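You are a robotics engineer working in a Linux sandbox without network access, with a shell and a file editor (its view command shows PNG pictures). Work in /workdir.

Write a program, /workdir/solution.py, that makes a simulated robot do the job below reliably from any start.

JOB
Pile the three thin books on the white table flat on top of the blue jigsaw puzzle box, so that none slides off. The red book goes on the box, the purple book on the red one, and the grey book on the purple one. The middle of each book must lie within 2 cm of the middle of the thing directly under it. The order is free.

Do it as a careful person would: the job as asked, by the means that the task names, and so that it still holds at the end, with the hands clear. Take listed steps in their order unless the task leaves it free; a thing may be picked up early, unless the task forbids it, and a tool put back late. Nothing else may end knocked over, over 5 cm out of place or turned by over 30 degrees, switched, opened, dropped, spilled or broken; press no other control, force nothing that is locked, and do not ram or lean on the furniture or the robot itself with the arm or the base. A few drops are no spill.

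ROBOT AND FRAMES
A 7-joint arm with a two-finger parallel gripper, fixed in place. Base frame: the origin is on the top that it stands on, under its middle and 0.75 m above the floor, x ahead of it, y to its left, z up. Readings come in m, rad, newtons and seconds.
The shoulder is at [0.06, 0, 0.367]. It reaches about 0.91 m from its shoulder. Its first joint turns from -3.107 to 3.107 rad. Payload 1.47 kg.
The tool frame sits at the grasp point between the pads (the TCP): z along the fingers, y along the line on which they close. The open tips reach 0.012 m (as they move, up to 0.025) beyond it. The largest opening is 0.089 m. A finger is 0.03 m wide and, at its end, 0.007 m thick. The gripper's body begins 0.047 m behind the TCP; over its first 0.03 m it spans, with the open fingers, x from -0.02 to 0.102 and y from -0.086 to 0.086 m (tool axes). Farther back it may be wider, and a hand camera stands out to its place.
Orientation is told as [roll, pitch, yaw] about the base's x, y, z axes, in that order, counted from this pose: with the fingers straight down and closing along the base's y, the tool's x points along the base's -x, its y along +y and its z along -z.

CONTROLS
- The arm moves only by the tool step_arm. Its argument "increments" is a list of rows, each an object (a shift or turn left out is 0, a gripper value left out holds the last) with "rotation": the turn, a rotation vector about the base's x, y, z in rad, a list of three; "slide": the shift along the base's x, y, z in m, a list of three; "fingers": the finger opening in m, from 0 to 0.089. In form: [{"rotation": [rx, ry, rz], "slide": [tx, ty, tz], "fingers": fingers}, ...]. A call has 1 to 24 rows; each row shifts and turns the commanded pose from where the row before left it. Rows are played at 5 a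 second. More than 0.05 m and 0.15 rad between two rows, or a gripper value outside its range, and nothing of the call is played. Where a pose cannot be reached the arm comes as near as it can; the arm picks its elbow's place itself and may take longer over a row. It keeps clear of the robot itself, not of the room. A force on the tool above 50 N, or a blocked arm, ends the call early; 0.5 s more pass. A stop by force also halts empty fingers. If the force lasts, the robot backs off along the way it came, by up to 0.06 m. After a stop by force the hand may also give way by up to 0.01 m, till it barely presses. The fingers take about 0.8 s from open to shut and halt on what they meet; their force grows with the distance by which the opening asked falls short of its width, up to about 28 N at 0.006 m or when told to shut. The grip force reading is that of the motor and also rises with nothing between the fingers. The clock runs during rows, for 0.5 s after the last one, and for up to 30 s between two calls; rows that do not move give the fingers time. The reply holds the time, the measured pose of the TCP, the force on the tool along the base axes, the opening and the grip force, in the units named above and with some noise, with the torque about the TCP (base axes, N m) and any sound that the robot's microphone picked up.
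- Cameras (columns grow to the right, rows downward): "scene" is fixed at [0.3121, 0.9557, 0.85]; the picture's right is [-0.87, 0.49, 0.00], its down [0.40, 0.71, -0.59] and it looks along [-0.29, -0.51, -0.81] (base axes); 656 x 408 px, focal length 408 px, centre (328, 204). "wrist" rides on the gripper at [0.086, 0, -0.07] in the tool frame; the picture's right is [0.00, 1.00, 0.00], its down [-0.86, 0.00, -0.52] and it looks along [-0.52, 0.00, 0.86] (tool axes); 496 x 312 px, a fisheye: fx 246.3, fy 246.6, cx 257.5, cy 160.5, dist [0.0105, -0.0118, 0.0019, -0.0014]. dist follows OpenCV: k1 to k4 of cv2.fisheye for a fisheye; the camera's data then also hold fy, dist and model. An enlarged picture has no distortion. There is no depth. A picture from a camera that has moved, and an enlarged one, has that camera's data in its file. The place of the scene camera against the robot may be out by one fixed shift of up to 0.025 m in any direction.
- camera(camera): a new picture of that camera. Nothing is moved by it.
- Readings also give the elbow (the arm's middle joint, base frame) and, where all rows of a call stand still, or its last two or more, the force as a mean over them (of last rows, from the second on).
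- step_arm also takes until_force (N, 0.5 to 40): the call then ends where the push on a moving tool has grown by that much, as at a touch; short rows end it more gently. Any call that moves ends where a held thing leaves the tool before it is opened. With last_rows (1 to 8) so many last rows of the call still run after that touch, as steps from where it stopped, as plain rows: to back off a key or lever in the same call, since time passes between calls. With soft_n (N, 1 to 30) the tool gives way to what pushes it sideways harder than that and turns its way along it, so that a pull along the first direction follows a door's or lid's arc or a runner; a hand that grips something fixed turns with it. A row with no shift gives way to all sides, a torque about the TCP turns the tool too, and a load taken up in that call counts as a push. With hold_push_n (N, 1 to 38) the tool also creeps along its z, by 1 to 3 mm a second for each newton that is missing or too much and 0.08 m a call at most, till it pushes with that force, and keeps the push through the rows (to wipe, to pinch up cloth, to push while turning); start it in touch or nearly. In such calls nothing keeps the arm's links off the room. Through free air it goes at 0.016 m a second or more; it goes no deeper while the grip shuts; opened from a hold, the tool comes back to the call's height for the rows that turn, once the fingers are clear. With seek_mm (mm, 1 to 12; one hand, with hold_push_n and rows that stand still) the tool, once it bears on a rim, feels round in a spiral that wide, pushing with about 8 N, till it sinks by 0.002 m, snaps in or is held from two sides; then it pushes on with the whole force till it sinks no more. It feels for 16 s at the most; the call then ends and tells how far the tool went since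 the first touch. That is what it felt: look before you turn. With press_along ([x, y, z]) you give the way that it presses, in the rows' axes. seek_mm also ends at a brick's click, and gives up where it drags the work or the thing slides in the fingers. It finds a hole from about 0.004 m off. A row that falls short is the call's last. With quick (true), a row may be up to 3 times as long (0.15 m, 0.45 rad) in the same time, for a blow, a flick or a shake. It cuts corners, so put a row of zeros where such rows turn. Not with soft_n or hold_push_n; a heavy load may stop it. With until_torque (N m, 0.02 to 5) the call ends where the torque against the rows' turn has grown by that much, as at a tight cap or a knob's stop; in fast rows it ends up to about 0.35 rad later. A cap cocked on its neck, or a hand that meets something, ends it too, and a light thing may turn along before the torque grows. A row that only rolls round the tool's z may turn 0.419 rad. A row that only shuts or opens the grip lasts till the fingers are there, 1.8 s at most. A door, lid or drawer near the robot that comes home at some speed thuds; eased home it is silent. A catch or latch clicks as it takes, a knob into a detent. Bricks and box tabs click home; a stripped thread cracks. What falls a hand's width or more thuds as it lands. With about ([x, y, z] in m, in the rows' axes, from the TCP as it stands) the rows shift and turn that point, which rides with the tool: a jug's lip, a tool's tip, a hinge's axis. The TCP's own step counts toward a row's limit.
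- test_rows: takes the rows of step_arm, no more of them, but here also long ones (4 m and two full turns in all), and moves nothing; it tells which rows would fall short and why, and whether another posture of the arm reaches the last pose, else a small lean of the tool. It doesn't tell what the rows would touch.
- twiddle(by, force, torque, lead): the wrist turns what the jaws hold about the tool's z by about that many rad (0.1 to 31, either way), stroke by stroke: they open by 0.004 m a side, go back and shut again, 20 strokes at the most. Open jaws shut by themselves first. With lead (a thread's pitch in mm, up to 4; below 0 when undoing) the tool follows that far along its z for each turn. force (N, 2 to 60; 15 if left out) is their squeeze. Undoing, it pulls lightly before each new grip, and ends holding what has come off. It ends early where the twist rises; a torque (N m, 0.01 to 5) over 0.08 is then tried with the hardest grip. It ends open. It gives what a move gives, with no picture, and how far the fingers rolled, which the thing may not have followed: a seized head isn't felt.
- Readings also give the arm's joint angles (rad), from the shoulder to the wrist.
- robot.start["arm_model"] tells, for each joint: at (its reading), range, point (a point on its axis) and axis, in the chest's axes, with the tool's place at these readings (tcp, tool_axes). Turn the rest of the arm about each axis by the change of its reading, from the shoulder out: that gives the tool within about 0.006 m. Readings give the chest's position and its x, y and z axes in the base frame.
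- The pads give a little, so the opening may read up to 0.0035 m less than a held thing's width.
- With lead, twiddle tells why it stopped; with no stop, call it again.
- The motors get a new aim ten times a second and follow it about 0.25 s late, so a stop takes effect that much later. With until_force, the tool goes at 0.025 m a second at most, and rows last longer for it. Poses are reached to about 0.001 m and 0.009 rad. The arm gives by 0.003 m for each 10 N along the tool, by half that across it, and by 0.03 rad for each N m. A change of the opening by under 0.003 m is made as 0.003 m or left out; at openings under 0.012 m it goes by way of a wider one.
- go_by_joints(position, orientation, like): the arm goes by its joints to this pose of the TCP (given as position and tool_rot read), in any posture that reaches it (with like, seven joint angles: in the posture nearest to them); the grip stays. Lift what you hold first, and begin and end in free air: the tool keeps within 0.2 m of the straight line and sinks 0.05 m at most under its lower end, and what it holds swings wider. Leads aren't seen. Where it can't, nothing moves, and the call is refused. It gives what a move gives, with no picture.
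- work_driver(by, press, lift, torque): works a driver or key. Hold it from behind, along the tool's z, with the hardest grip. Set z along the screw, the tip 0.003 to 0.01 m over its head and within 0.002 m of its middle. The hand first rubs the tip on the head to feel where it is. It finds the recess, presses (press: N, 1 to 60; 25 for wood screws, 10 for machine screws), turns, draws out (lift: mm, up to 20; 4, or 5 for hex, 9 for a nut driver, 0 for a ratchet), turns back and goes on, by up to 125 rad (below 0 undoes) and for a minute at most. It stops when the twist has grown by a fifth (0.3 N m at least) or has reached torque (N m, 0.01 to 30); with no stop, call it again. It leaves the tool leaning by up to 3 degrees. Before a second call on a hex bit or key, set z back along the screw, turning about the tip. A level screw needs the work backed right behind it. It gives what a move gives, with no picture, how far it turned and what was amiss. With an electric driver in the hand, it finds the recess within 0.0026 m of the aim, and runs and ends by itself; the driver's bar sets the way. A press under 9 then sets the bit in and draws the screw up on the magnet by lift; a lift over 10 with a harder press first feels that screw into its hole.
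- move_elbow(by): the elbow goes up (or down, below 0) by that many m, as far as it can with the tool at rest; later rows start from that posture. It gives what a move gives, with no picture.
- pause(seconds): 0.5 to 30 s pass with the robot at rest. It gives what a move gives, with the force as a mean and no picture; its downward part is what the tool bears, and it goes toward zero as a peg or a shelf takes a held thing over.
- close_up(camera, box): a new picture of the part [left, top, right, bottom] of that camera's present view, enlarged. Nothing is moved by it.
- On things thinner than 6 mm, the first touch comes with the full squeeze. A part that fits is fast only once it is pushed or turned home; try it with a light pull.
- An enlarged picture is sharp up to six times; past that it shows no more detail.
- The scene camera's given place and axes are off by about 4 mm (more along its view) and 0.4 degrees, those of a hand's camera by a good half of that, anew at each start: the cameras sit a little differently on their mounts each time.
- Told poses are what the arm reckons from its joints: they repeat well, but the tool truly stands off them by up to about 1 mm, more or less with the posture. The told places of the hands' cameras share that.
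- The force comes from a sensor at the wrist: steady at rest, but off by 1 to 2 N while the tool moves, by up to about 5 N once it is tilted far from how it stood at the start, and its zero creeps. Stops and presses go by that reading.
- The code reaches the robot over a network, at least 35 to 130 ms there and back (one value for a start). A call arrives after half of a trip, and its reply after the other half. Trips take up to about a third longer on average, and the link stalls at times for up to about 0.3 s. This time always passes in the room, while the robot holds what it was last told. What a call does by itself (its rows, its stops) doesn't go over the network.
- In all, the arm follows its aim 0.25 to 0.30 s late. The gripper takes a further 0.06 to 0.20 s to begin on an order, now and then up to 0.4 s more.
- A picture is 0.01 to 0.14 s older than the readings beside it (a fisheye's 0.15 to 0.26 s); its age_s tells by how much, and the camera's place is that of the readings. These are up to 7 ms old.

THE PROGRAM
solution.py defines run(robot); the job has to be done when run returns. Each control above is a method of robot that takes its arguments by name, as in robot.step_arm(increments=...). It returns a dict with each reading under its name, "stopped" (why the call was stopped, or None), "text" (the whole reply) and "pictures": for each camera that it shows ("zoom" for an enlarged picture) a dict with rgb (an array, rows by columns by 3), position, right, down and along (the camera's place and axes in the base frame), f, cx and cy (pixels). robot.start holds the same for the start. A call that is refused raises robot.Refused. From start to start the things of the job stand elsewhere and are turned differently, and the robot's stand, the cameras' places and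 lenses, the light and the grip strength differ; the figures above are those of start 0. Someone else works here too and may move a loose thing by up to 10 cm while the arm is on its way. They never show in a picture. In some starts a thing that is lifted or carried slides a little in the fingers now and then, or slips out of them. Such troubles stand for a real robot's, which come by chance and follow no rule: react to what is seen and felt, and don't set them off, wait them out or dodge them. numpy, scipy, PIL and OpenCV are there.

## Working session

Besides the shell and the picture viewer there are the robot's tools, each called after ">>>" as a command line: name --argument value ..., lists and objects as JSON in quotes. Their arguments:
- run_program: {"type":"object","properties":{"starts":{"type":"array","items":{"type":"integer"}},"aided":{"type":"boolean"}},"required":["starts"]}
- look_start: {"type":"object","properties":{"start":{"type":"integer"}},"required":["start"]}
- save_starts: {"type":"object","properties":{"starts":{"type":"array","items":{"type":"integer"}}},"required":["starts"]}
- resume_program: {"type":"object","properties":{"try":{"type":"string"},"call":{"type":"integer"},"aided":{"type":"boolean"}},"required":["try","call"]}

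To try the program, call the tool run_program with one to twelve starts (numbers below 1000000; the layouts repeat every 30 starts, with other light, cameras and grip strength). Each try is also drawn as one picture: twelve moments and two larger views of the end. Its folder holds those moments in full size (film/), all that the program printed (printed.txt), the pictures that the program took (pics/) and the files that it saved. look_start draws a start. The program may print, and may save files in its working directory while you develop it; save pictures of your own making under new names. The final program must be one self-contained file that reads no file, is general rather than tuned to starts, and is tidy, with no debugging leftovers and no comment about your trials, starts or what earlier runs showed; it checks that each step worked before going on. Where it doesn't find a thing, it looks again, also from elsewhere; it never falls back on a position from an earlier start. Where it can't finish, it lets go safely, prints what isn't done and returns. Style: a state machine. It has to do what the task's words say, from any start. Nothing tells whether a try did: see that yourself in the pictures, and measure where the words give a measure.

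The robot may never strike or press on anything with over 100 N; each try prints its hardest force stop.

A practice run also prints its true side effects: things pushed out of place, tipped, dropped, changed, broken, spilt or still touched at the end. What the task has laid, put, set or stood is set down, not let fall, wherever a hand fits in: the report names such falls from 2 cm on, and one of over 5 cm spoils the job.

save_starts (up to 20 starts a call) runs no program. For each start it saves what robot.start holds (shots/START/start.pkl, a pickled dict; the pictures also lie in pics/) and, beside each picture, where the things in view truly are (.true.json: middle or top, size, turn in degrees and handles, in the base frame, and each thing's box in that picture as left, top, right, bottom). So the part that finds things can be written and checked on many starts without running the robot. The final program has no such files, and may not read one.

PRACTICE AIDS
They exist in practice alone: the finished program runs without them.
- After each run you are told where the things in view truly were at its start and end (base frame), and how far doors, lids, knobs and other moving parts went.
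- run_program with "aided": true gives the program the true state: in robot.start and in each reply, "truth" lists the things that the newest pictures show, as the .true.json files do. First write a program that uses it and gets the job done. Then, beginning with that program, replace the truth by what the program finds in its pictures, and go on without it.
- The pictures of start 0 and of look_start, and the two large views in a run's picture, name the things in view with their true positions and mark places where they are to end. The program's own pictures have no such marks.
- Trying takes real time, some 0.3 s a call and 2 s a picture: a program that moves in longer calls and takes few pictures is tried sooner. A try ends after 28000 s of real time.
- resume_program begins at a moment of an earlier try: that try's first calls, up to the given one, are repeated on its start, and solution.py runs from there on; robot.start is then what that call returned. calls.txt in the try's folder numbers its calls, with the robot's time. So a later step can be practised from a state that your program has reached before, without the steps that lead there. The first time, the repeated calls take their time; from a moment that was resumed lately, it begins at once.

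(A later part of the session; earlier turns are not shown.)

```bash
cd /workdir && cat src/10_model.py src/20_room.py
```

```text
"""Pile three books on the jigsaw box: red, then purple, then grey.

A book is too wide to be gripped from above. So each one is slid, under the fingertips, until it juts
out over the table's edge, taken there with a level hand, laid on the pile with the gripped strip
jutting out, and slid to the middle. A state machine runs these steps and checks each of them.
"""
import collections
import copy
import itertools

import cv2
import numpy as np
from scipy.ndimage import gaussian_filter1d, grey_opening, maximum_filter
from scipy.spatial.transform import Rotation

# ---------------------------------------------------------------- geometry

UP, LEVEL = np.array([0.0, 0.0, 1.0]), np.array([1.0, 1.0, 0.0])
TOOL_DOWN = np.diag([-1.0, 1.0, -1.0])


def rot(axis, angle):
    """Rotation matrices about the x (0), y (1) or z (2) axis."""
    angle = np.asarray(angle, float)
    i, j = (axis + 1) % 3, (axis + 2) % 3
    r = np.zeros(angle.shape + (3, 3))
    r[..., axis, axis] = 1
    r[..., i, i] = r[..., j, j] = np.cos(angle)
    r[..., j, i] = np.sin(angle)
    r[..., i, j] = -np.sin(angle)
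    return r


def wrap(angle, period=2 * np.pi):
    return (angle + period / 2) % period - period / 2


def direction(angle):
    return np.array([np.cos(angle), np.sin(angle), 0.0])


def bearing(v):
    return np.arctan2(v[1], v[0])


def flat_distance(a, b):
    return float(np.hypot(a[0] - b[0], a[1] - b[1]))


def turn_between(r_from, r_to):
    return Rotation.from_matrix(r_to @ r_from.T).as_rotvec()


def turned(vector):
    return Rotation.from_rotvec(vector).as_matrix()


def level_hand(heading, side):
    """Tool axes with level fingers that close vertically; side 1 has the camera on their left."""
    return rot(2, heading) @ np.array([[0, 0, 1.0], [side, 0, 0], [0, side, 0]])


def hanging_hand(heading, lean):
    """Tool axes with the fingers down, leaning out along a heading, and the camera on that side."""
    return rot(2, heading) @ rot(1, -lean) @ np.diag([1.0, -1.0, -1.0])


class Block:
    """A cuboid; its axes are its length, width and height."""

    def __init__(self, centre, size, yaw=0.0):
        self.centre = np.array(centre, float)
        self.half = np.array(size, float) / 2
        self.axes = rot(2, yaw)

    @property
    def yaw(self):
        return bearing(self.axes[:, 0])

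    @property
    def top(self):
        return self.centre[2] + self.half[2]

    @property
    def bottom(self):
        return self.centre[2] - self.half[2]

    def posed(self, centre, axes):
        other = copy.copy(self)
        other.centre, other.axes = np.array(centre, float), axes
        return other

    def moved(self, shift):
        return self.posed(self.centre + shift, self.axes)

    def local(self, points):
        return (points - self.centre) @ self.axes

    def grid(self, xs, ys, zs):
        """Points given as fractions of the half sizes."""
        return self.centre + (np.array(list(itertools.product(xs, ys, zs))) * self.half) @ self.axes.T

    def distance(self, points):
        d = np.abs(self.local(points)) - self.half
        return np.linalg.norm(np.maximum(d, 0), axis=-1) + np.minimum(d.max(-1), 0)

    def inset(self, points):
        """How far points lie inside the outline, seen from above."""
        return (self.half[:2] - np.abs(self.local(points)[..., :2])).min(-1)

    def hides(self, eye, points, grow):
        start, ray = self.local(eye), (points - eye) @ self.axes + 1e-9
        a, b = (-self.half - grow - start) / ray, (self.half + grow - start) / ray
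        near, far = np.minimum(a, b).max(-1), np.maximum(a, b).min(-1)
        return (near < far) & (near < 1) & (far > 0)


class Thing(Block):
    """A book or the box, with its colour as `likeness` takes it."""

    def __init__(self, name, size, colour):
        super().__init__([0, 0, size[2] / 2], size)
        self.name, self.colour = name, colour

    def lying(self, xy, yaw, floor):
        return self.posed([xy[0], xy[1], floor + self.half[2]], rot(2, yaw))


BOX = Thing("jigsaw box", (0.27, 0.19, 0.06), (131, 35, 0.22))
BOOKS = (Thing("red book", (0.2, 0.148, 0.023), (-9, 22, 0.36)),
         Thing("purple book", (0.2, 0.136, 0.023), (50, 40, 0.16)),
         Thing("grey book", (0.19, 0.146, 0.022), None))
PILE = (BOX,) + BOOKS
FLOOR_COLOUR = (-46, 25, 0.24)

# ---------------------------------------------------------------- the arm

SHOULDER = np.array([0.06, 0.0, 0.367])
UPPER_ARM = np.array([0.0525, 0.0, 0.293])
FOREARM = np.array([-0.0775, 0.0, 0.3425])
WRIST_TO_TCP = np.array([-0.076, 0.0, 0.2468])
JOINT_LIMITS = np.array([[-2.9, 2.9], [-1.9, 1.9], [-2.9, 2.9], [0.75, 2.85],
                         [-2.85, 2.85], [-1.0, 2.45], [-2.9, 2.9]])
HAND_CAMERA = np.array([0.086, 0.0, -0.07])
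OPEN = 0.089
LINK_BALLS = {
    "upper": [(0, 0, 0, 0.07), (-0.045, 0, -0.08, 0.06), (0, 0.06, 0, 0.06)],
    "elbow": [(-0.07, 0.04, 0.06, 0.06), (-0.0775, 0, 0.13, 0.055)],
    "fore": [(0, 0, -0.16, 0.05), (0, -0.05, -0.11, 0.04), (0, -0.08, -0.055, 0.04), (0, -0.075, 0, 0.05),
             (0, -0.03, 0, 0.047)],
    "wrist": [(0, 0.005, 0, 0.053), (-0.04, 0, 0.02, 0.05), (-0.076, 0, -0.018, 0.048), (-0.076, 0, 0.04, 0.044)],
}


def forward(q):
    """Origin and axes of the links and the tool, for one posture or many."""
    q = np.asarray(q, float)
    r3 = rot(2, q[..., 0]) @ rot(1, q[..., 1]) @ rot(2, q[..., 2])
    r4 = r3 @ rot(1, q[..., 3])
    r5 = r4 @ rot(2, q[..., 4])
    r6 = r5 @ rot(1, q[..., 5])
    elbow = SHOULDER + r3 @ UPPER_ARM
    wrist = elbow + r4 @ FOREARM
    return {"upper": (elbow, r3), "elbow": (elbow, r4), "fore": (wrist, r5), "wrist": (wrist, r6),
            "tool": (wrist + r6 @ WRIST_TO_TCP, r6 @ rot(2, q[..., 6] + np.pi))}


def postures(position, axes):
    """Elbow-up postures that reach a tool pose, solved in closed form for many angles of joint 7."""
    q7 = np.linspace(-2.85, 2.85, 191)
    r6 = axes @ rot(2, -q7 - np.pi)
    reach = position - r6 @ WRIST_TO_TCP - SHOULDER
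    a, b = np.linalg.norm(UPPER_ARM), np.linalg.norm(FOREARM)
    straight = np.arctan2(UPPER_ARM[0], UPPER_ARM[2]) - np.arctan2(FOREARM[0], FOREARM[2])
    found = []
    with np.errstate(invalid="ignore"):
        q4 = straight + np.arccos(((reach ** 2).sum(1) - a * a - b * b) / (2 * a * b))
        in4 = rot(1, -q4) @ UPPER_ARM + FOREARM
        in6 = np.einsum("nji,nj->ni", r6, reach)
        spread = np.arccos(in4[:, 2] / np.hypot(in6[:, 0], in6[:, 2]))
        for branch in (1, -1):
            q6 = wrap(branch * spread - np.arctan2(in6[:, 0], in6[:, 2]))
            in5 = np.einsum("nij,nj->ni", rot(1, q6), in6)
            q5 = wrap(np.arctan2(0, in4[:, 0]) - np.arctan2(in5[:, 1], in5[:, 0]))
            r3 = r6 @ rot(1, -q6) @ rot(2, -q5) @ rot(1, -q4)
            for s in (1, -1):
                q1 = np.arctan2(s * r3[:, 1, 2], s * r3[:, 0, 2])
                q3 = np.arctan2(s * r3[:, 2, 1], -s * r3[:, 2, 0])
                found.append(np.stack([q1, s * np.arccos(r3[:, 2, 2]), q3, q4, q5, q6, q7], 1))
    q = np.concatenate(found)
    return q[((q > JOINT_LIMITS[:, 0]) & (q < JOINT_LIMITS[:, 1])).all(1) & (np.abs(q[:, 2]) < 1.5)]


def fingertip(opening):
    """How far the tips reach beyond the TCP."""
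    return np.sqrt(0.055 ** 2 - (opening / 2 - 0.009) ** 2) - 0.03


def hand_balls(opening):
    """Balls (x, y, z, radius) that make up the hand, in tool axes; the twelve of the pads come first."""
    tip, pad, knuckle = fingertip(opening), opening / 2, 0.0545 + 0.37 * opening
    balls = [(x, s * (pad + 0.0035), tip - back, 0.0035)
             for s in (1, -1) for x in (0.0125, -0.0125) for back in (0.0025, 0.019, 0.035)]
    for s in (1, -1):
        balls += [(0, s * (pad + 0.007), tip - 0.016, 0.007), (0, s * (pad + 0.009), tip - 0.033, 0.009),
                  (0, s * (pad + 0.018), tip - 0.054, 0.017), (0, s * (knuckle - 0.009), -0.047, 0.009),
                  (0, s * (knuckle - 0.014), -0.066, 0.011), (0, s * 0.031, -0.069, 0.023),
                  (0, s * 0.022, -0.098, 0.031), (0, s * 0.012, -0.128, 0.039)]
    balls += [(0, 0, -0.069, 0.023), (0, 0, -0.165, 0.042), (0, -0.045, -0.163, 0.014),
              (0.09, 0, -0.076, 0.021), (0.058, 0, -0.098, 0.014), (-0.052, 0, -0.095, 0.03)]
    return np.array(balls)


def placed_balls(origin, axes, balls):
    balls = np.asarray(balls, float)
    return origin[..., None, :] + balls[:, :3] @ np.swapaxes(axes, -1, -2), balls[:, 3]


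def link_balls(q):
    frames = forward(q)
    parts = [placed_balls(*frames[name], balls) for name, balls in LINK_BALLS.items()]
    return np.concatenate([c for c, _ in parts], -2), np.concatenate([r for _, r in parts])

# ---------------------------------------------------------------- the room

STAND = [Block((-0.005, 0.04, 0.05), (0.29, 0.36, 0.1)), Block((0.06, 0, 0.25), (0.14, 0.14, 0.38)),
         Block((-0.11, 0.17, 0.6), (0.07, 0.07, 1.2))]
FREE_DEPTH = 0.6  # the table is free this far in from its front edge; behind that stand other things
TABLE_DEPTH = 0.85
CLUTTER_HEIGHT = 0.17
ROOM_BEHIND = 0.18  # how far the arm may go behind its stand, along the table


class Room:
    """What is known of the table and of the things on it."""

    def __init__(self):
        self.things = {}
        self.out = self.along = self.offset = None
        self.furniture = [Block((0, 0, CLUTTER_HEIGHT - 0.5), (4, 4, 1))]

    def set_edge(self, out, offset):
        self.out, self.offset = out, offset
        along = np.cross(UP, out)
        self.along = along * np.sign(sum(thing.centre @ along for thing in self.things.values()))

        def slab(depth, place, top):
            centre = self.point(place + 2, depth + 2) + UP * (top - 2)
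            return Block(centre, (4, 4, 4), bearing(out))

        self.furniture = [slab(0, -2, 0), slab(FREE_DEPTH, -2, CLUTTER_HEIGHT), slab(TABLE_DEPTH, -2, 2),
                          slab(-2, -4 - ROOM_BEHIND, 2)]

    def point(self, place, depth):
        return self.along * place + self.out * (self.offset - depth)

    def depth(self, points):
        return self.offset - points @ self.out

    def in_work_area(self, points):
        free = (STAND[0].inset(points) < -0.04) & (np.linalg.norm(points, axis=-1) < 1.0)
        if self.out is None:
            return free
        return free & (self.depth(points) > 0) & (self.depth(points) < FREE_DEPTH) & (points @ self.along > 0)

    def others(self, *things):
        names = [thing.name for thing in things]
        return [thing for thing in self.things.values() if thing.name not in names]

    def obstacles(self, *but):
        return self.furniture + STAND + self.others(*but)

    def under(self, thing):
        """The thing that another lies flat on, or None."""
        return next((other for other in self.others(thing)
                     if abs(other.top - thing.bottom) < 0.003 and other.inset(thing.centre) > 0), None)

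    def riders(self, thing):
        """The things that are piled on a thing."""
        above = [other for other in self.others(thing) if self.under(other) is thing]
        return above + [rider for other in above for rider in self.riders(other)]

    def pile(self):
        """The box and what is piled on it, from the top down."""
        box = self.things[BOX.name]
        return sorted([box] + self.riders(box), key=lambda thing: -thing.top)

    def footing(self, thing, points):
        """How far points lie inside the outline of what a thing lies on."""
        support = self.under(thing)
        return self.depth(points) if support is None else support.inset(points)

    def is_free(self, thing):
        """Whether a thing can be where it is without reaching into another."""
        steps = np.linspace(-0.85, 0.85, 9)
        return all(other.distance(thing.grid(steps, steps, [0])).min() > -0.002 for other in self.others(thing))

    def lookouts(self, scene):
        """Points from above which the hand camera sees all of the place where the work is."""
        if self.out is not None:
            return [self.point(place, depth) for depth in (0.08, 0.38) for place in (0.28, 0.5, 0.7)]
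        middle = scene.eye - scene.axes[:, 2] * scene.eye[2] / scene.axes[2, 2]
        return [middle] + [middle + 0.15 * direction(angle) for angle in np.arange(4) * np.pi / 2]

    def move(self, thing, target):
        """Put a thing to a new place, with what is piled on it."""
        for rider in self.riders(thing):
            self.things[rider.name] = held_at(in_tool(rider, (thing.centre, thing.axes)), (target.centre, target.axes))
        self.things[thing.name] = target

    def with_thing(self, thing):
        other = copy.copy(self)
        other.things = {**self.things, thing.name: thing}
        return other


def gap(centres, radii, blocks):
    """The least distance between balls and blocks."""
    return np.min([(block.distance(centres) - radii).min(-1) for block in blocks], axis=0)


def hand_gap(pose, opening, blocks):
    return gap(*placed_balls(*pose, hand_balls(opening)), blocks)


def held_at(held, pose):
    """Where a thing, given in tool axes, is when the tool has this pose."""
    return held.posed(pose[0] + pose[1] @ held.centre, pose[1] @ held.axes)


def in_tool(thing, pose):
    return thing.posed((thing.centre - pose[0]) @ pose[1], pose[1].T @ thing.axes)


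def tool_at(held, thing):
    """The pose of the tool that puts a thing, given in tool axes, to a place."""
    axes = thing.axes @ held.axes.T
    return thing.centre - axes @ held.centre, axes


def shifted(pose, shift):
    return pose[0] + shift, pose[1]
```

```bash
cd /workdir && cat src/30_vision.py
```

```text
# ---------------------------------------------------------------- vision


class View:
    """A picture, with its camera and the parts of the robot that stand in the way."""

    def __init__(self, picture, reading, shift=0.0):
        self.eye = np.array(picture["position"], float) + shift
        self.axes = np.array([picture["right"], picture["down"], picture["along"]], float).T
        self.focal = np.array([picture["f"], picture.get("fy", picture["f"])])
        self.middle = np.array([picture["cx"], picture["cy"]]) - 0.5
        self.fisheye = picture.get("dist") if picture.get("model") == "fisheye" else None
        self.image = np.log(cv2.GaussianBlur(np.asarray(picture["rgb"], np.float32), (0, 0), 0.6) + 6)
        q = np.array(reading["joint angles"])
        parts = (link_balls(q), placed_balls(*forward(q)["tool"], hand_balls(reading["gripper_width"])))
        centres, radii = (np.concatenate(column) for column in zip(*parts))
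        radii = np.maximum(radii + 0.002, 0.01)
        apart = np.linalg.norm(centres - self.eye, axis=1) > radii + 0.025
        self.balls = centres[apart] - self.eye, radii[apart]

    def project(self, points):
        """Pixels of the points, and whether they lie in the picture."""
        d = (points - self.eye) @ self.axes
        off_axis = np.arctan2(np.hypot(d[..., 0], d[..., 1]), d[..., 2])
        if self.fisheye is None:
            plane = d[..., :2] / np.maximum(d[..., 2:], 1e-6)
        else:
            radius = off_axis * np.polyval([*self.fisheye[::-1], 1], off_axis ** 2)
            plane = d[..., :2] * (radius / (np.hypot(d[..., 0], d[..., 1]) + 1e-9))[..., None]
        pixels = self.middle + self.focal * plane
        inside = (pixels > 1).all(-1) & (pixels < np.array(self.image.shape[1::-1]) - 2).all(-1)
        return pixels, inside & (off_axis < 0.98)

    def colours(self, points):
        """Log colours at the points, which come in two or more dimensions."""
        pixels = np.clip(self.project(points)[0], -9, 9999).astype(np.float32)
        rows = pixels.reshape(-1, pixels.shape[-2], 2)
        colours = cv2.remap(self.image, rows, None, cv2.INTER_LINEAR, borderMode=cv2.BORDER_REPLICATE)
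        return colours.reshape(points.shape)

    def sees(self, points, blocks, grow=0.002):
        seen = self.project(points)[1]
        rays = (points[seen] - self.eye).astype(np.float32)
        length = np.linalg.norm(rays, axis=1, keepdims=True)
        centres, radii = self.balls
        along = (rays / length) @ centres.T.astype(np.float32)
        hidden = ((along > np.sqrt((centres ** 2).sum(1) - (radii + grow) ** 2)) & (along < length)).any(1)
        for block in blocks:
            hidden |= block.hides(self.eye, points[seen], np.array([grow, grow, -0.002]))
        seen[seen] = ~hidden
        return seen


def ramp(value, low, high):
    return np.clip((value - low) / (high - low), 0, 1)


def likeness(colours, colour):
    """How well log colours match (hue, hue tolerance, least saturation), from 0 to 1; None is grey."""
    red, blue = colours[..., 0] - colours[..., 1], colours[..., 2] - colours[..., 1]
    saturation = np.hypot(red, blue)
    if colour is None:
        return ramp(saturation, 0.27, 0.17) * ramp(colours[..., 1], np.log(40), np.log(60))
    hue, tolerance, least = colour
    off = np.abs(wrap(np.degrees(np.arctan2(blue, red)) - hue, 360))
    return ramp(off, tolerance * 1.2, tolerance * 0.8) * ramp(saturation, least * 0.7, least * 1.3)


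def edge_strength(view, points, normal, shifts):
    """Step in colour across short pieces of an edge (pieces by samples by 3), for each shift along its normal.

    Returns the step, from 0 to 1, and the log colours on the inner and on the outer side.
    """
    ends = view.project(points[:, [0, -1]])[0]
    run = ends[:, 1] - ends[:, 0]
    across = view.project(points[:, 0] + 0.001 * normal)[0] - ends[:, 0]
    per_mm = np.abs(run[:, 0] * across[:, 1] - run[:, 1] * across[:, 0]) / np.linalg.norm(run, axis=1)
    pixel = np.clip(0.001 / (per_mm + 1e-6), 0.0008, 0.006)

    def beside(pixels):
        offsets = shifts + pixels * pixel[:, None]
        return view.colours(points[:, None] + offsets[..., None, None] * normal).mean(2)

    step = np.linalg.norm(beside(1) - beside(-1), axis=-1)
    per_pixel = pixel.mean() / (shifts[1] - shifts[0])
    step -= grey_opening(step, (1, 1 + 2 * int(4 * per_pixel)))  # the soft rims of shadows don't count
    return step / (maximum_filter(step, (1, 1 + 2 * int(2.5 * per_pixel))) + 0.07), beside(-2.8), beside(2.8)


def outline_pieces(thing, view, blocks, shifts):
    """The visible pieces of a thing's level edges: (axis, sign, place along the edge, is top, strengths)."""
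    pieces = []
    for axis, sign in itertools.product((0, 1), (1, -1)):
        normal, along = sign * thing.axes[:, axis], thing.axes[:, 1 - axis]
        count = round(thing.half[1 - axis] / 0.011)
        places = np.linspace(-1, 1, count * 7).reshape(count, 7) * (thing.half[1 - axis] - 0.008)
        beyond = sign * thing.local(view.eye)[axis] - thing.half[axis]
        for level in (1, -1) if beyond > 0.04 else (1,):
            middle = thing.centre + normal * thing.half[axis] + level * thing.half[2] * thing.axes[:, 2]
            points = middle + places[..., None] * along
            seen = view.sees(points + 0.003 * UP, blocks).all(1)
            if seen.any():
                strengths, inner, outer = edge_strength(view, points[seen], normal, shifts)
                like = likeness(inner, thing.colour)
                strengths = strengths * (like if level == 1 else 0.6)
                if thing.colour and (level == -1 or beyond < -0.02):
                    strengths = strengths * (1 - 0.7 * likeness(outer, thing.colour))
                pieces += [(axis, sign, p, level == 1, s) for p, s in zip(places[seen].mean(1), strengths)]
    return pieces


def refine(thing, views, blocks, span=0.015):
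    """Shift and turn a thing in its plane until its edges match the views; returns it and a score from 0 to 1."""
    for reach in (span, min(span, 0.008), 0.004):
        shifts = np.arange(-reach - 0.012, reach + 0.0121, 0.0005)
        pieces = [piece for view in views for piece in outline_pieces(thing, view, blocks, shifts)]
        if len({piece[0] for piece in pieces}) < 2:
            return thing, 0.0
        axis, sign, place, is_top, strengths = (np.array(column) for column in zip(*pieces))
        moves = np.arange(-reach, reach + 1e-6, 0.0005)
        turns = np.linspace(-1, 1, 41) * min(7 * reach, 0.25)
        grows = np.array([-0.002, -0.001, 0, 0.001])  # a thing may look a little smaller or larger than it is
        swing = np.where(axis == 0, -place, place)
        offsets = sign[:, None, None] * (moves + swing[:, None, None] * turns[:, None])
        index = np.rint((offsets + grows[:, None, None, None] - shifts[0]) / 0.0005).astype(int)
        fit = gaussian_filter1d(strengths, 1.0, axis=1)[np.arange(len(pieces))[:, None, None],
                                                        np.clip(index, 0, len(shifts) - 1)]
        sums = [sum(np.sqrt(1 + fit[:, (axis == a) & (sign == s)].sum(1)) for s in (1, -1)) for a in (0, 1)]
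        totals = sums[0].max(-1) + sums[1].max(-1) - 2e4 * grows[:, None] ** 2
        grow, turn = np.unravel_index(totals.argmax(), totals.shape)
        best = np.array([total[grow, turn].argmax() for total in sums])
        thing = thing.posed(thing.centre + thing.axes[:, :2] @ moves[best], thing.axes @ rot(2, turns[turn]))
    matched = ramp(fit[grow, np.arange(len(pieces)), turn, best[axis]], 0.15, 0.45)
    least = min(matched[is_top & (axis == a)].sum() for a in (0, 1))
    edges = matched[is_top].sum() / (is_top.sum() + 2) * ramp(least, 0.5, 3)
    return thing, float(edges * face_match(thing, views, blocks))


def face_match(thing, views, blocks):
    """The share of a thing's visible top that is plain and of its colour."""
    steps = np.linspace(-0.85, 0.85, 13)
    points = thing.grid(steps, steps, [1])
    patches = points[:, None] + np.array([[-1, -1], [-1, 1], [1, -1], [1, 1]]) @ thing.axes[:, :2].T * 0.004
    shares = []
    for view in views:
        colours = view.colours(patches)[view.sees(points, blocks)]
        plain = ramp(np.ptp(colours.mean(2), axis=1), 0.3, 0.15)
        shares += list(plain * likeness(colours.mean(1), thing.colour))
    return sum(shares) / max(len(shares), 20)


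def stray_area(thing, view, blocks, earlier=None):
    """How much of a thing's top, as far as it should show, has another colour; in an earlier view it did not."""
    cell = 0.005
    points = thing.grid(*(np.arange(0.008 - half, half - 0.007, cell) / half for half in thing.half[:2]), [1])

    def wrong(view):
        return likeness(view.colours(points[None])[0], thing.colour) < 0.2

    stray = view.sees(points, blocks, 0.012) & wrong(view)
    if earlier is not None:
        stray &= ~(earlier.sees(points, []) & wrong(earlier))
    return stray.sum() * cell ** 2


def top_view(view, centre, radius, height, blocks, cell):
    """A level plane as seen from above: its points, log colours and which of them the view shows."""
    steps = np.arange(-round(radius / cell), round(radius / cell) + 1) * cell
    x, y = np.meshgrid(centre[0] + steps, centre[1] + steps)
    points = np.stack([x, y, np.full_like(x, height)], -1)
    return points, view.colours(points), view.sees(points, blocks)


def guesses(thing, view, blocks, centre, radius, allowed):
    """The likeliest poses of a thing at its present height, within a radius of a centre."""
    cell = 0.005
    points, colours, seen = top_view(view, centre, radius + 0.18, thing.top, blocks, cell)
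    size, half = len(points), np.rint(thing.half[:2] / cell).astype(int)
    layers = np.dstack([colours, likeness(colours, thing.colour) * seen]).astype(np.float32)
    seen = cv2.erode(seen.astype(np.float32), np.ones((3, 3)))
    scores, yaws = np.zeros((size, size), np.float32), np.zeros((size, size))
    for degrees in range(0, 180, 4):
        warp = cv2.getRotationMatrix2D(((size - 1) / 2,) * 2, degrees, 1)
        view_layers, valid = (cv2.warpAffine(layer, warp, (size, size)) for layer in (layers, seen))
        colours, like = view_layers[..., :3], view_layers[..., 3]
        strength, weight = 0, 2.0
        for axis in (0, 1):
            third = 2 * half[1 - axis] // 3
            piece = (1, third) if axis == 0 else (third, 1)
            step = cv2.blur(np.roll(colours, 1, 1 - axis) - np.roll(colours, -1, 1 - axis), piece)
            step = np.sqrt(np.einsum("ijk,ijk->ij", step, step))
            shown, inner = cv2.blur(valid, piece) > 0.9, cv2.blur(like, piece)
            for sign in (1, -1):
                cue = step / (step + 0.1) * shown * np.roll(inner, 2 * sign, 1 - axis)
                for place in (-third, 0, third):
                    shift = ((-sign * half[axis], place), (1 - axis, axis))
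                    strength = strength + np.roll(cue, *shift)
                    weight = weight + np.roll(shown, *shift)
        face = tuple(int(h) for h in 2 * half - 3)
        rough = np.abs(cv2.Laplacian(colours[..., 1], -1, ksize=3)) > 0.6
        filled = cv2.blur(like * ~rough, face) / np.maximum(cv2.blur(valid, face), 0.3)
        score = cv2.warpAffine((strength / weight * np.minimum(filled, 1) ** 2).astype(np.float32), warp,
                               (size, size), flags=cv2.INTER_LINEAR | cv2.WARP_INVERSE_MAP)
        yaws[score > scores] = np.radians(degrees)
        scores = np.maximum(scores, score)
    near = np.hypot(points[..., 0] - centre[0], points[..., 1] - centre[1]) < radius
    peaks = np.argwhere(near & allowed(points) & (scores > 0.08) & (scores == maximum_filter(scores, 7)))
    peaks = sorted(map(tuple, peaks), key=lambda peak: -scores[peak])[:5]
    return [thing.lying(points[peak], thing.yaw + wrap(yaws[peak] - thing.yaw, np.pi), thing.bottom) for peak in peaks]


def by_colour(thing, view, blocks):
    """Where a partly covered thing is by the patches of its colour, seen from above; it stays if they allow."""
    cell = 0.003
    points, colours, seen = top_view(view, thing.centre, 0.3, thing.top, blocks, cell)
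    size, face = len(points), tuple(int(n) for n in 2 * np.floor(thing.half[:2] / cell) - 1)
    evidence = np.float32(2 * likeness(colours, thing.colour) - 1) * cv2.erode(np.uint8(seen), np.ones((3, 3)))
    away = np.linalg.norm((points - thing.centre) * LEVEL, axis=-1)
    best = (-np.inf, thing)
    for turn in np.radians(range(-90, 90, 2)):
        warp = cv2.getRotationMatrix2D(((size - 1) / 2,) * 2, np.degrees(thing.yaw + turn), 1)
        area = cv2.boxFilter(cv2.warpAffine(evidence, warp, (size, size)), -1, face, normalize=False) * cell ** 2
        area = cv2.warpAffine(area, warp, (size, size), flags=cv2.INTER_LINEAR | cv2.WARP_INVERSE_MAP)
        change = away + 0.08 * abs(turn)
        gain = np.where(away < 0.13, area - 0.008 * change - 0.0003 * (change > 0.001), -np.inf)
        if gain.max() > best[0]:
            best = (gain.max(), thing.lying(points.reshape(-1, 3)[gain.argmax()], thing.yaw + turn, thing.bottom))
    return best[1]


def rough_edge(views, things):
    """The straight line with the table and the things inside it and the floor outside: (outward, offset) or None."""
    cell, spots, votes = 0.004, [], []
    for view in views:
        points, colours, seen = top_view(view, view.eye, 0.3, 0.0, things + STAND, cell)
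        floor, table = (cv2.erode(np.float32(likeness(colours, colour) * seen), np.ones((2, 2), np.uint8))
                        for colour in (FLOOR_COLOUR, None))
        _, patches, sizes, _ = cv2.connectedComponentsWithStats(np.uint8(floor > 0.3))
        floor *= sizes[patches, cv2.CC_STAT_AREA] * cell ** 2 > 0.005
        vote = table * (cv2.dilate(floor, np.ones((15, 15), np.uint8)) > 0.5) - 8 * floor
        spots.append(points[np.abs(vote) > 0.1])
        votes.append(vote[np.abs(vote) > 0.1])
    spots, votes = np.concatenate(spots), np.concatenate(votes)
    inner = np.array([thing.centre for thing in things] + [SHOULDER])
    best = (50.0, None)
    for angle in np.radians(np.arange(0, 360, 0.5)):
        out = direction(angle)
        least = (inner @ out).max()
        sums, offsets = np.histogram(np.maximum(spots @ out, least), 100, (least, least + 0.2), weights=votes)
        inside = np.cumsum(sums)
        if inside.max() > best[0]:
            best = (inside.max(), (out, offsets[inside.argmax() + 1]))
    return best[1]


def fine_edge(views, blocks, out, offset):
    """The table's edge, fitted to the pieces of it that show from nearly above: (outward, offset) or None."""
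    for reach, swing in ((0.012, 0.05), (0.004, 0.01)):
        along, shifts = np.cross(UP, out), np.arange(-reach - 0.025, reach + 0.0251, 0.0005)
        places, strengths = [], []
        for view in views:
            steps = view.eye @ along + np.linspace(-0.24, 0.24, 80 * 3).reshape(80, 3)
            points = out * offset + steps[..., None] * along
            seen = view.sees(points, blocks).all(1)
            if seen.any() and abs(view.eye @ out - offset) < 0.15:
                step, inner, outer = edge_strength(view, points[seen], out, shifts)
                places += list(steps[seen].mean(1))
                strengths += list(step * likeness(inner, None) * (0.2 + 0.8 * likeness(outer, FLOOR_COLOUR)))
        if not places:
            return None
        middle, places = np.mean(places), np.array(places) - np.mean(places)
        moves, turns = np.arange(-reach, reach, 0.0005), np.linspace(-swing, swing, 41)
        index = np.rint((moves - places[:, None, None] * turns[:, None] - shifts[0]) / 0.0005).astype(int)
        fit = gaussian_filter1d(np.array(strengths), 3, axis=1)[np.arange(len(places))[:, None, None],
                                                                np.clip(index, 0, len(shifts) - 1)]
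        turn, move = np.unravel_index(fit.sum(0).argmax(), fit.shape[1:])
        on_edge = out * (offset + moves[move]) + along * middle
        out = rot(2, turns[turn]) @ out
        offset = on_edge @ out
    matched = places[fit[:, turn, move] > 0.3]
    return (out, offset) if len(matched) > 8 and np.std(matched) > 0.07 else None


def camera_shift(view, pairs):
    """The shift of a camera that brings things, as it saw them, to where they are known to be."""
    normal, pull = 0.003 * np.eye(3), np.zeros(3)
    for seen, known in pairs:
        ray = seen.centre - view.eye
        across = np.eye(3) - np.outer(ray, ray) / (ray @ ray)
        normal, pull = normal + across, pull + across @ (known.centre - seen.centre)
    return np.linalg.solve(normal, pull)
```

```bash
cd /workdir && cat src/40_plan.py src/50_arm.py
```

```text
# ---------------------------------------------------------------- planning

EDGE_DEPTH = 0.028  # how far inside the table's edge the middle of a book stays when it is slid out
LEAST_GRIP, MOST_GRIP = 0.026, 0.035  # the depth of the pads on a book
FINGER_ROOM = 0.008  # between the lower finger and the edge that the book juts out over
LAY_TILT = np.radians(5)
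GRASP_OPENING, RELEASE_OPENING = 0.055, 0.058

Pick = collections.namedtuple("Pick", "book way posture")  # the book at the edge, the hand's way, its first posture


def posture_costs(pose, blocks):
    """The postures at a pose that keep the links clear, and how awkward each is."""
    q = postures(*pose)
    if not len(q):
        return q, np.zeros(0)
    room = gap(*link_balls(q), blocks)
    to_limit = np.minimum(q - JOINT_LIMITS[:, 0], JOINT_LIMITS[:, 1] - q)
    costs = 0.4 * q[:, 2] ** 2 + 0.1 * q[:, 4] ** 2 + (ramp(to_limit, 0.4, 0) ** 2).sum(1) + 2 * ramp(room, 0.06, 0.015) ** 2
    return q[room > 0.015], costs[room > 0.015]


def track(poses, blocks, start=None):
    """A smooth run of postures through closely spaced poses, or None."""
    q, costs = posture_costs(poses[0], blocks) if start is None else (np.array([start]), np.zeros(1))
    layers, links = [q], []
    for pose in poses[1:]:
        q, own = posture_costs(pose, blocks)
        if not len(q) or not len(layers[-1]):
            return None
        steps = np.abs(q[:, None] - layers[-1])
        totals = costs + 8 * (steps ** 2).sum(-1) + np.where(steps.max(-1) > 0.45, np.inf, 0)
        layers.append(q)
        links.append(totals.argmin(1))
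        costs = totals.min(1) + own
    if not np.isfinite(costs).any():
        return None
    chosen = [costs.argmin()]
    for link in reversed(links):
        chosen.append(link[chosen[-1]])
    return [layer[i] for layer, i in zip(layers, reversed(chosen))]


def between(*poses, step=0.035, turn=0.12):
    """Evenly spaced poses along straight legs."""
    out = [poses[0]]
    for (p0, r0), (p1, r1) in zip(poses, poses[1:]):
        spin = turn_between(r0, r1)
        count = int(np.ceil(max(np.linalg.norm(p1 - p0) / step, np.linalg.norm(spin) / turn, 1e-6)))
        out += [(p0 + (p1 - p0) * k / count, turned(spin * k / count) @ r0) for k in range(1, count + 1)]
    return out


def stacked(poses):
    return np.array([pose[0] for pose in poses]), np.array([pose[1] for pose in poses])


def plan_travel(start, goal, opening, blocks):
    """Postures between which the empty hand goes freely, by its joints, from one posture to another."""
    def free(a, b):
        q = np.linspace(a, b, 12 + int(25 * np.abs(b - a).max()))
        room = np.minimum(gap(*link_balls(q), blocks), hand_gap(forward(q)["tool"], opening, blocks))
        from_ends = np.minimum(*(np.abs(q - end).max(1) for end in (a, b)))
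        return (room > np.minimum(0.03, min(room[0], room[-1]) - 0.004 + 0.03 * from_ends)).all()

    def raised(q):
        found = [q]
        for rise, inward in ((0.07, 0), (0.15, 0), (0.1, 0.08), (0.2, 0.1), (0.15, -0.08)):
            position, axes = forward(q)["tool"]
            options = posture_costs((position + UP * rise - direction(q[0]) * inward, axes), blocks)[0]
            if len(options):
                found.append(options[np.abs(options - q).sum(1).argmin()])
        return found

    ups, downs = [q for q in raised(start) if free(start, q)], [q for q in raised(goal) if free(q, goal)]
    upright = [np.array([q[0], 0.1, q[2], 1.8, 0, 0.7, q[6]]) for q in (start, goal)]
    middles = [[], upright[:1], upright[1:], [np.mean(upright, 0)], upright]
    routes = [[start, up] + middle + [down, goal] for up in ups for down in downs for middle in middles]
    for route in sorted(routes, key=lambda r: np.linalg.norm(np.diff(r, axis=0), axis=1).sum()):
        if all(free(a, b) for a, b in zip(route[1:-2], route[2:-1])):
            return [b for a, b in zip(route, route[1:]) if np.abs(b - a).max() > 1e-6]
    return None


def plan_looks(target, height, blocks, swing=0.0):
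    """Postures, best first, from which the hand camera looks down on a point."""
    found = []
    for lean, off in itertools.product(np.radians([21, 10, 32, 0, 43, 55]), np.radians(range(-90, 91, 30))):
        heading = bearing(target - SHOULDER) + off
        axes = hanging_hand(heading, lean)
        eye = target + height * (UP - np.tan(lean - np.radians(21)) * direction(heading))
        pose = eye - axes @ HAND_CAMERA, axes
        if hand_gap(pose, OPEN, blocks) > 0.03:
            q, costs = posture_costs(pose, blocks)
            if len(q):
                cost = costs.min() + 4 * abs(lean - np.radians(21)) + 0.4 * abs(off - swing)
                found.append((cost, q[costs.argmin()]))
    return [q for _, q in sorted(found, key=lambda option: option[0])]


def slide_is_free(room, book, target, margin=0.006):
    """Whether a book can slide straight to a target without meeting a thing, and lie there with a margin."""
    steps = np.linspace(-1, 1, 13)
    rim = np.r_[book.grid(steps, [-1, 1], [0]), book.grid([-1, 1], steps, [0])]
    shifts = np.linspace(0 * UP, target.centre - book.centre, 2 + int(flat_distance(book.centre, target.centre) / 0.015))
    blocks = [block for block in room.obstacles(book, *room.riders(book)) if block.top > book.centre[2]]
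    room_left = gap(rim + shifts[:, None], 0.0, blocks)
    return (room_left > min(0.006, room_left[0] - 0.002)).all() and room_left[-1] > margin


def plan_slide(room, book, target):
    """How shut fingertips on a book slide it to a target: (posture above it, pose at the touch) or None."""
    shift, riders = target.centre - book.centre, room.riders(book)
    spots = book.grid(np.linspace(-0.8, 0.8, 17), np.linspace(-0.75, 0.75, 13), [1])
    usable = np.minimum(room.footing(book, spots), room.footing(book, spots + shift)) > 0.035
    for rider in riders:
        usable &= rider.inset(spots) < -0.024
    spots = spots[usable]
    if not len(spots):
        return None
    blocks = room.obstacles(book, *riders)
    radial = bearing(book.centre + shift / 2 - SHOULDER)
    options = itertools.product(np.radians([10, 0, 22, 35, 48]), np.radians(range(-90, 91, 30)), (0, 0.03, 0.06))
    for lean, off, nearer in sorted(options, key=lambda o: 2 * abs(o[0] - 0.17) + 0.5 * abs(o[1]) + 20 * o[2]):
        axes = hanging_hand(radial + off, lean)
        spot = spots[np.linalg.norm(spots - book.centre + nearer * direction(radial), axis=1).argmin()]
        touch = spot - axes @ np.array([-0.015 if lean else 0.0, 0, fingertip(0.0)]), axes
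        way = between(shifted(touch, 0.05 * UP), touch, shifted(touch, shift), shifted(touch, shift + 0.05 * UP))
        if (hand_gap(stacked(way), 0.0, blocks).min() > 0.012
                and all(hand_gap(touch, 0.0, [rider]) > 0.006 for rider in riders)):
            run = track(way, blocks)
            if run is not None and min(q[3] for q in run) > 0.9 and max(q[3] for q in run) < 2.75:
                return run[0], touch
    return None


def grasp_way(room, book, quarter, slant, offset):
    """The poses (above, before, at) of a level hand that takes a book by a jutting side, or None.

    `quarter` picks the side, `slant` turns the fingers from square to it, `offset` shifts them along it.
    """
    heading = book.yaw + quarter * np.pi / 2
    inward, fingers = direction(heading), direction(heading + slant)
    axes = level_hand(heading + slant, np.sign(np.cross(UP, fingers) @ (room.out + 0.1 * room.along)))
    position = book.centre + offset * np.cross(UP, inward)
    corners = position + fingertip(0.023) * fingers + np.outer([-0.016, 0.016], axes[:, 0])
    reach = ((corners - book.centre) @ inward).max() + book.half[quarter % 2]
    back = max((room.depth(corners).max() + FINGER_ROOM) / -(inward @ room.out), reach - MOST_GRIP)
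    if reach - back < LEAST_GRIP:
        return None
    pose = position - back * inward, axes
    before = shifted(pose, -fingers * (reach - back + 0.018) / np.cos(slant))
    way = [shifted(before, 0.11 * UP), before, pose]
    poses = stacked(between(*way, step=0.015))
    if (hand_gap(poses, GRASP_OPENING, room.obstacles(book)).min() < 0.006
            or hand_gap(poses, GRASP_OPENING, [book]).min() < 0.004):
        return None
    return way if len(postures(*pose)) and track(between(*way[::-1]), room.obstacles(book)) else None


class Laying:
    """One way to lay a held book on a support: the tool's pose as the book touches, and the way out afterwards.

    The book's far side goes down first. `quarter` and `skew` turn it against the support, `sideways` shifts it
    along the support's edge, and the hand leaves along its fingers (`back_out`) or square to that edge.
    """

    def __init__(self, held, support, quarter, skew, sideways, back_out):
        grip = held.local(np.zeros(3))[:2]
        axis = np.argmax(np.abs(grip) - held.half[:2])
        heading = support.yaw + quarter * np.pi / 2 + skew
        inward, across = direction(heading), direction(heading + np.pi / 2)
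        yaw = heading - axis * np.pi / 2 + np.pi * (grip[axis] > 0)
        book = held.lying(support.centre + sideways * across, yaw, support.top)
        pads = placed_balls(*tool_at(held, book), hand_balls(0.023)[:12])[0]
        depth = book.inset(pads).max()
        backs = np.arange(0, 0.25, 0.001)
        outside = support.inset(pads - backs[:, None, None] * inward).max(1) < -FINGER_ROOM - 0.003
        self.book = book = book.moved(-backs[outside.argmax()] * inward)
        self.margin = support.inset(book.centre)
        self.cost = 1.2 * (quarter % 2 != axis) + 4 * abs(skew) + 12 * abs(sideways) + 0.05 * back_out
        hinge, tilt = book.centre + inward * book.half[axis] - UP * book.half[2], turned(LAY_TILT * across)
        self.pose = tool_at(held, book.posed(hinge + tilt @ (book.centre - hinge), tilt @ book.axes))
        fingers = direction(bearing(self.pose[1][:, 2]))
        self.hover = shifted(self.pose, 0.025 * UP)
        self.away = shifted(self.pose, -(depth + 0.017) * (fingers / (fingers @ inward) if back_out else inward))
        self.clear = shifted(self.away, 0.09 * UP)

    def fits(self, blocks):
        way = self.hover, self.pose, self.away, self.clear
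        return (self.margin > 0.02 and len(postures(*self.pose)) > 0
                and hand_gap(stacked(between(*way, step=0.015)), RELEASE_OPENING, blocks).min() > 0.006
                and track(between(*way), blocks) is not None)


def plan_carry(room, held, pose, laying, start=None):
    """Postures that carry a held book, level and low over the table, from a pose to above its support."""
    blocks = room.obstacles(held)
    steps = np.linspace(-1, 1, 7)
    points = held.grid(steps, steps, [-1, 1])
    points = np.c_[points, np.zeros(len(points))]
    for extra in (0.0, 0.03, 0.075):
        height = max(laying.hover[0][2] + extra, pose[0][2])
        ends = [shifted(end, UP * (height - end[0][2])) for end in (pose, laying.hover)]
        straight = between(*ends)
        outward = direction(bearing(ends[0][0] + ends[1][0] - 2 * SHOULDER))
        for bow in (0.0, -0.06, 0.06):
            bends = np.sin(np.linspace(0, np.pi, len(straight)))
            across = [shifted(step, bow * bend * outward) for step, bend in zip(straight, bends)]
            if (hand_gap(stacked(across), 0.023, blocks).min() < 0.018
                    or gap(*placed_balls(*stacked(across), points), blocks).min() < 0.014):
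                continue
            poses = between(pose, ends[0])[:-1] + across + between(ends[1], laying.hover)[1:]
            rest = between(laying.hover, laying.pose, laying.away)[1:]
            run = track(poses + rest, blocks, start)
            if run is not None:
                return run[:len(poses)]
    return None


def plan_layings(room, held, support):
    """The best few ways to lay a held book on a support."""
    choices = itertools.product(range(4), np.radians([0, -12, 12, -25, 25]), (0, -0.035, 0.035), (False, True))
    layings = sorted((Laying(held, support, *choice) for choice in choices), key=lambda laying: laying.cost)
    return list(itertools.islice((laying for laying in layings if laying.fits(room.obstacles(held))), 6))


def plan_transfer(room, held, pose, layings, start=None):
    """The first of some layings that a held book can be carried to from a pose: (laying, postures) or None."""
    for laying in layings:
        run = plan_carry(room, held, pose, laying, start)
        if run is not None:
            return laying, run
    return None


def plan_route(room, book, target):
    """The places, one or two, by which a book slides to a target, or None."""
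    if slide_is_free(room, book, target):
        return [target]
    spots = [book.lying(room.point(place, depth), book.yaw, 0.0)
             for place in np.arange(0.2, 0.8, 0.04) for depth in np.arange(0.05, FREE_DEPTH - 0.1, 0.04)]
    spots.sort(key=lambda spot: flat_distance(book.centre, spot.centre) + flat_distance(spot.centre, target.centre))
    return next(([spot, target] for spot in spots if flat_distance(spot.centre, SHOULDER) < 0.72
                 and slide_is_free(room, spot, target) and slide_is_free(room, book, spot)), None)


def plan_pick(room, book, support, straight=True):
    """Where on the table's edge to take a book, and how, so that it can be laid down: a Pick or None."""
    here = book.centre @ room.along
    places = [(-1.0, book)] if room.depth(book.centre) < 0.065 else []
    for place in here + np.arange(-0.7, 0.6, 0.02):
        target = book.lying(room.point(place, EDGE_DEPTH), book.yaw, 0.0)
        if 0.15 < place < 0.65 and slide_is_free(room, book if straight else target, target, 0.02):
            places.append((1.5 * abs(place - here), target))
    quarters = [quarter for quarter in range(4) if direction(book.yaw + quarter * np.pi / 2) @ room.out < -0.55]
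    grips = itertools.product(quarters, np.radians([0, 15, -15, 28, -28, 38, -38, 48, -48]), (0, 0.03, -0.03))
    options = sorted(((cost + 0.6 * (grip[0] % 2 == 0) + 0.8 * abs(grip[1]) + 12 * abs(grip[2]), i, grip)
                      for grip in grips for i, (cost, _) in enumerate(places)), key=lambda option: option[0])
    layings, failures, least, best = {}, collections.Counter(), np.inf, None
    for cost, i, grip in options:
        hopeless = grip in layings and (not layings[grip] or cost + layings[grip][0].cost >= least)
        way = None if hopeless or cost >= least or failures[grip] > 2 else grasp_way(room, places[i][1], *grip)
        if way is None:
            continue
        held = in_tool(places[i][1], way[-1])
        if grip not in layings:
            layings[grip] = plan_layings(room, held, support)
        transfer = plan_transfer(room, held, way[-1], [each for each in layings[grip] if cost + each.cost < least])
        if transfer is None:
            failures[grip] += 1
        else:
            backward, blocks = between(*way[::-1]), room.obstacles(book)
            run = track(backward, blocks, transfer[1][0]) or track(backward, blocks)
            least, best = cost + transfer[0].cost, Pick(places[i][1], way, run[-1])
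    return best


def plan_making_room(room, book, support):
    """A slide of another book after which this one can be piled: that book at its new place, or None."""
    options = []
    if support.name != BOX.name:
        options += [support.moved(0.045 * direction(support.yaw + quarter * np.pi / 2)) for quarter in (1, 3, 0, 2)]
    loose = [other for other in room.others(book, BOX) if room.under(other) is None]
    options += [other.moved(along * room.along - inward * room.out)
                for along, inward in ((0.08, 0), (-0.08, 0), (0, 0.1), (0.1, 0.1), (-0.1, 0.1), (0, 0.2)) for other in loose]
    for target in options:
        other = room.things[target.name]
        if (room.footing(other, target.centre) > 0.022 and slide_is_free(room, other, target)
                and flat_distance(target.centre, SHOULDER) < 0.8 and plan_slide(room, other, target)):
            trial = room.with_thing(target)
            if plan_pick(trial, book, trial.things[support.name]):
                return target
    return None
# ---------------------------------------------------------------- the robot's controls


class Setback(Exception):
    """A step did not work out as planned."""


class Arm:
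    """Moves the robot and keeps its newest readings."""

    def __init__(self, robot):
        self.robot, self.reading = robot, robot.start

    @property
    def pose(self):
        axes = Rotation.from_euler("xyz", self.reading["tool_rot"]).as_matrix() @ TOOL_DOWN
        return np.array(self.reading["position"]), axes

    @property
    def posture(self):
        return np.array(self.reading["joint angles"])

    @property
    def opening(self):
        return self.reading["gripper_width"]

    def call(self, control, **arguments):
        try:
            self.reading = getattr(self.robot, control)(**arguments)
        except self.robot.Refused as refusal:
            raise Setback(f"{control} was refused: {refusal}") from refusal
        return self.reading

    def load(self):
        """The force and the moment on the tool, at rest."""
        reading = self.call("pause", seconds=0.5)
        return np.array([reading["ft_force"], reading["moment"]])

    def view(self, camera, shift=0.0):
        return View(self.robot.camera(camera=camera)["pictures"][camera], self.reading, shift)

    def follow(self, poses, opening=None, **guards):
        """Play one row for each step between poses; returns whether all of them ran."""
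        rows = [{"slide": (b[0] - a[0]).tolist(), "rotation": turn_between(a[1], b[1]).tolist()}
                for a, b in zip(poses, poses[1:])]
        if opening is not None:
            rows[0]["fingers"] = opening
        return not any(self.call("step_arm", increments=rows[i:i + 24], **guards)["stopped"]
                       for i in range(0, len(rows), 24))

    def move(self, *poses, step=0.025, opening=None, **guards):
        return self.follow(between(self.pose, *poses, step=step, turn=0.08), opening, **guards)

    def grip(self, opening):
        self.follow([self.pose] * 2, opening)

    def hop(self, posture):
        position, axes = forward(posture)["tool"]
        orientation = Rotation.from_matrix(axes @ TOOL_DOWN).as_euler("xyz")
        self.call("go_by_joints", position=position.tolist(), orientation=orientation.tolist(), like=posture.tolist())
        if self.reading["stopped"]:
            raise Setback(f"the arm was stopped: {self.reading['stopped']}")

    def travel(self, posture, blocks):
        """Take the empty hand to a posture."""
        route = plan_travel(self.posture, posture, max(self.opening, 0.02), blocks)
        if route is None:
            raise Setback("there is no free way for the arm")
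        for start, goal in zip([self.posture] + route, route):
            for stop in np.linspace(start, goal, 2 + int(np.abs(goal - start)[:6].max() / 1.0))[1:]:
                self.hop(stop)
```

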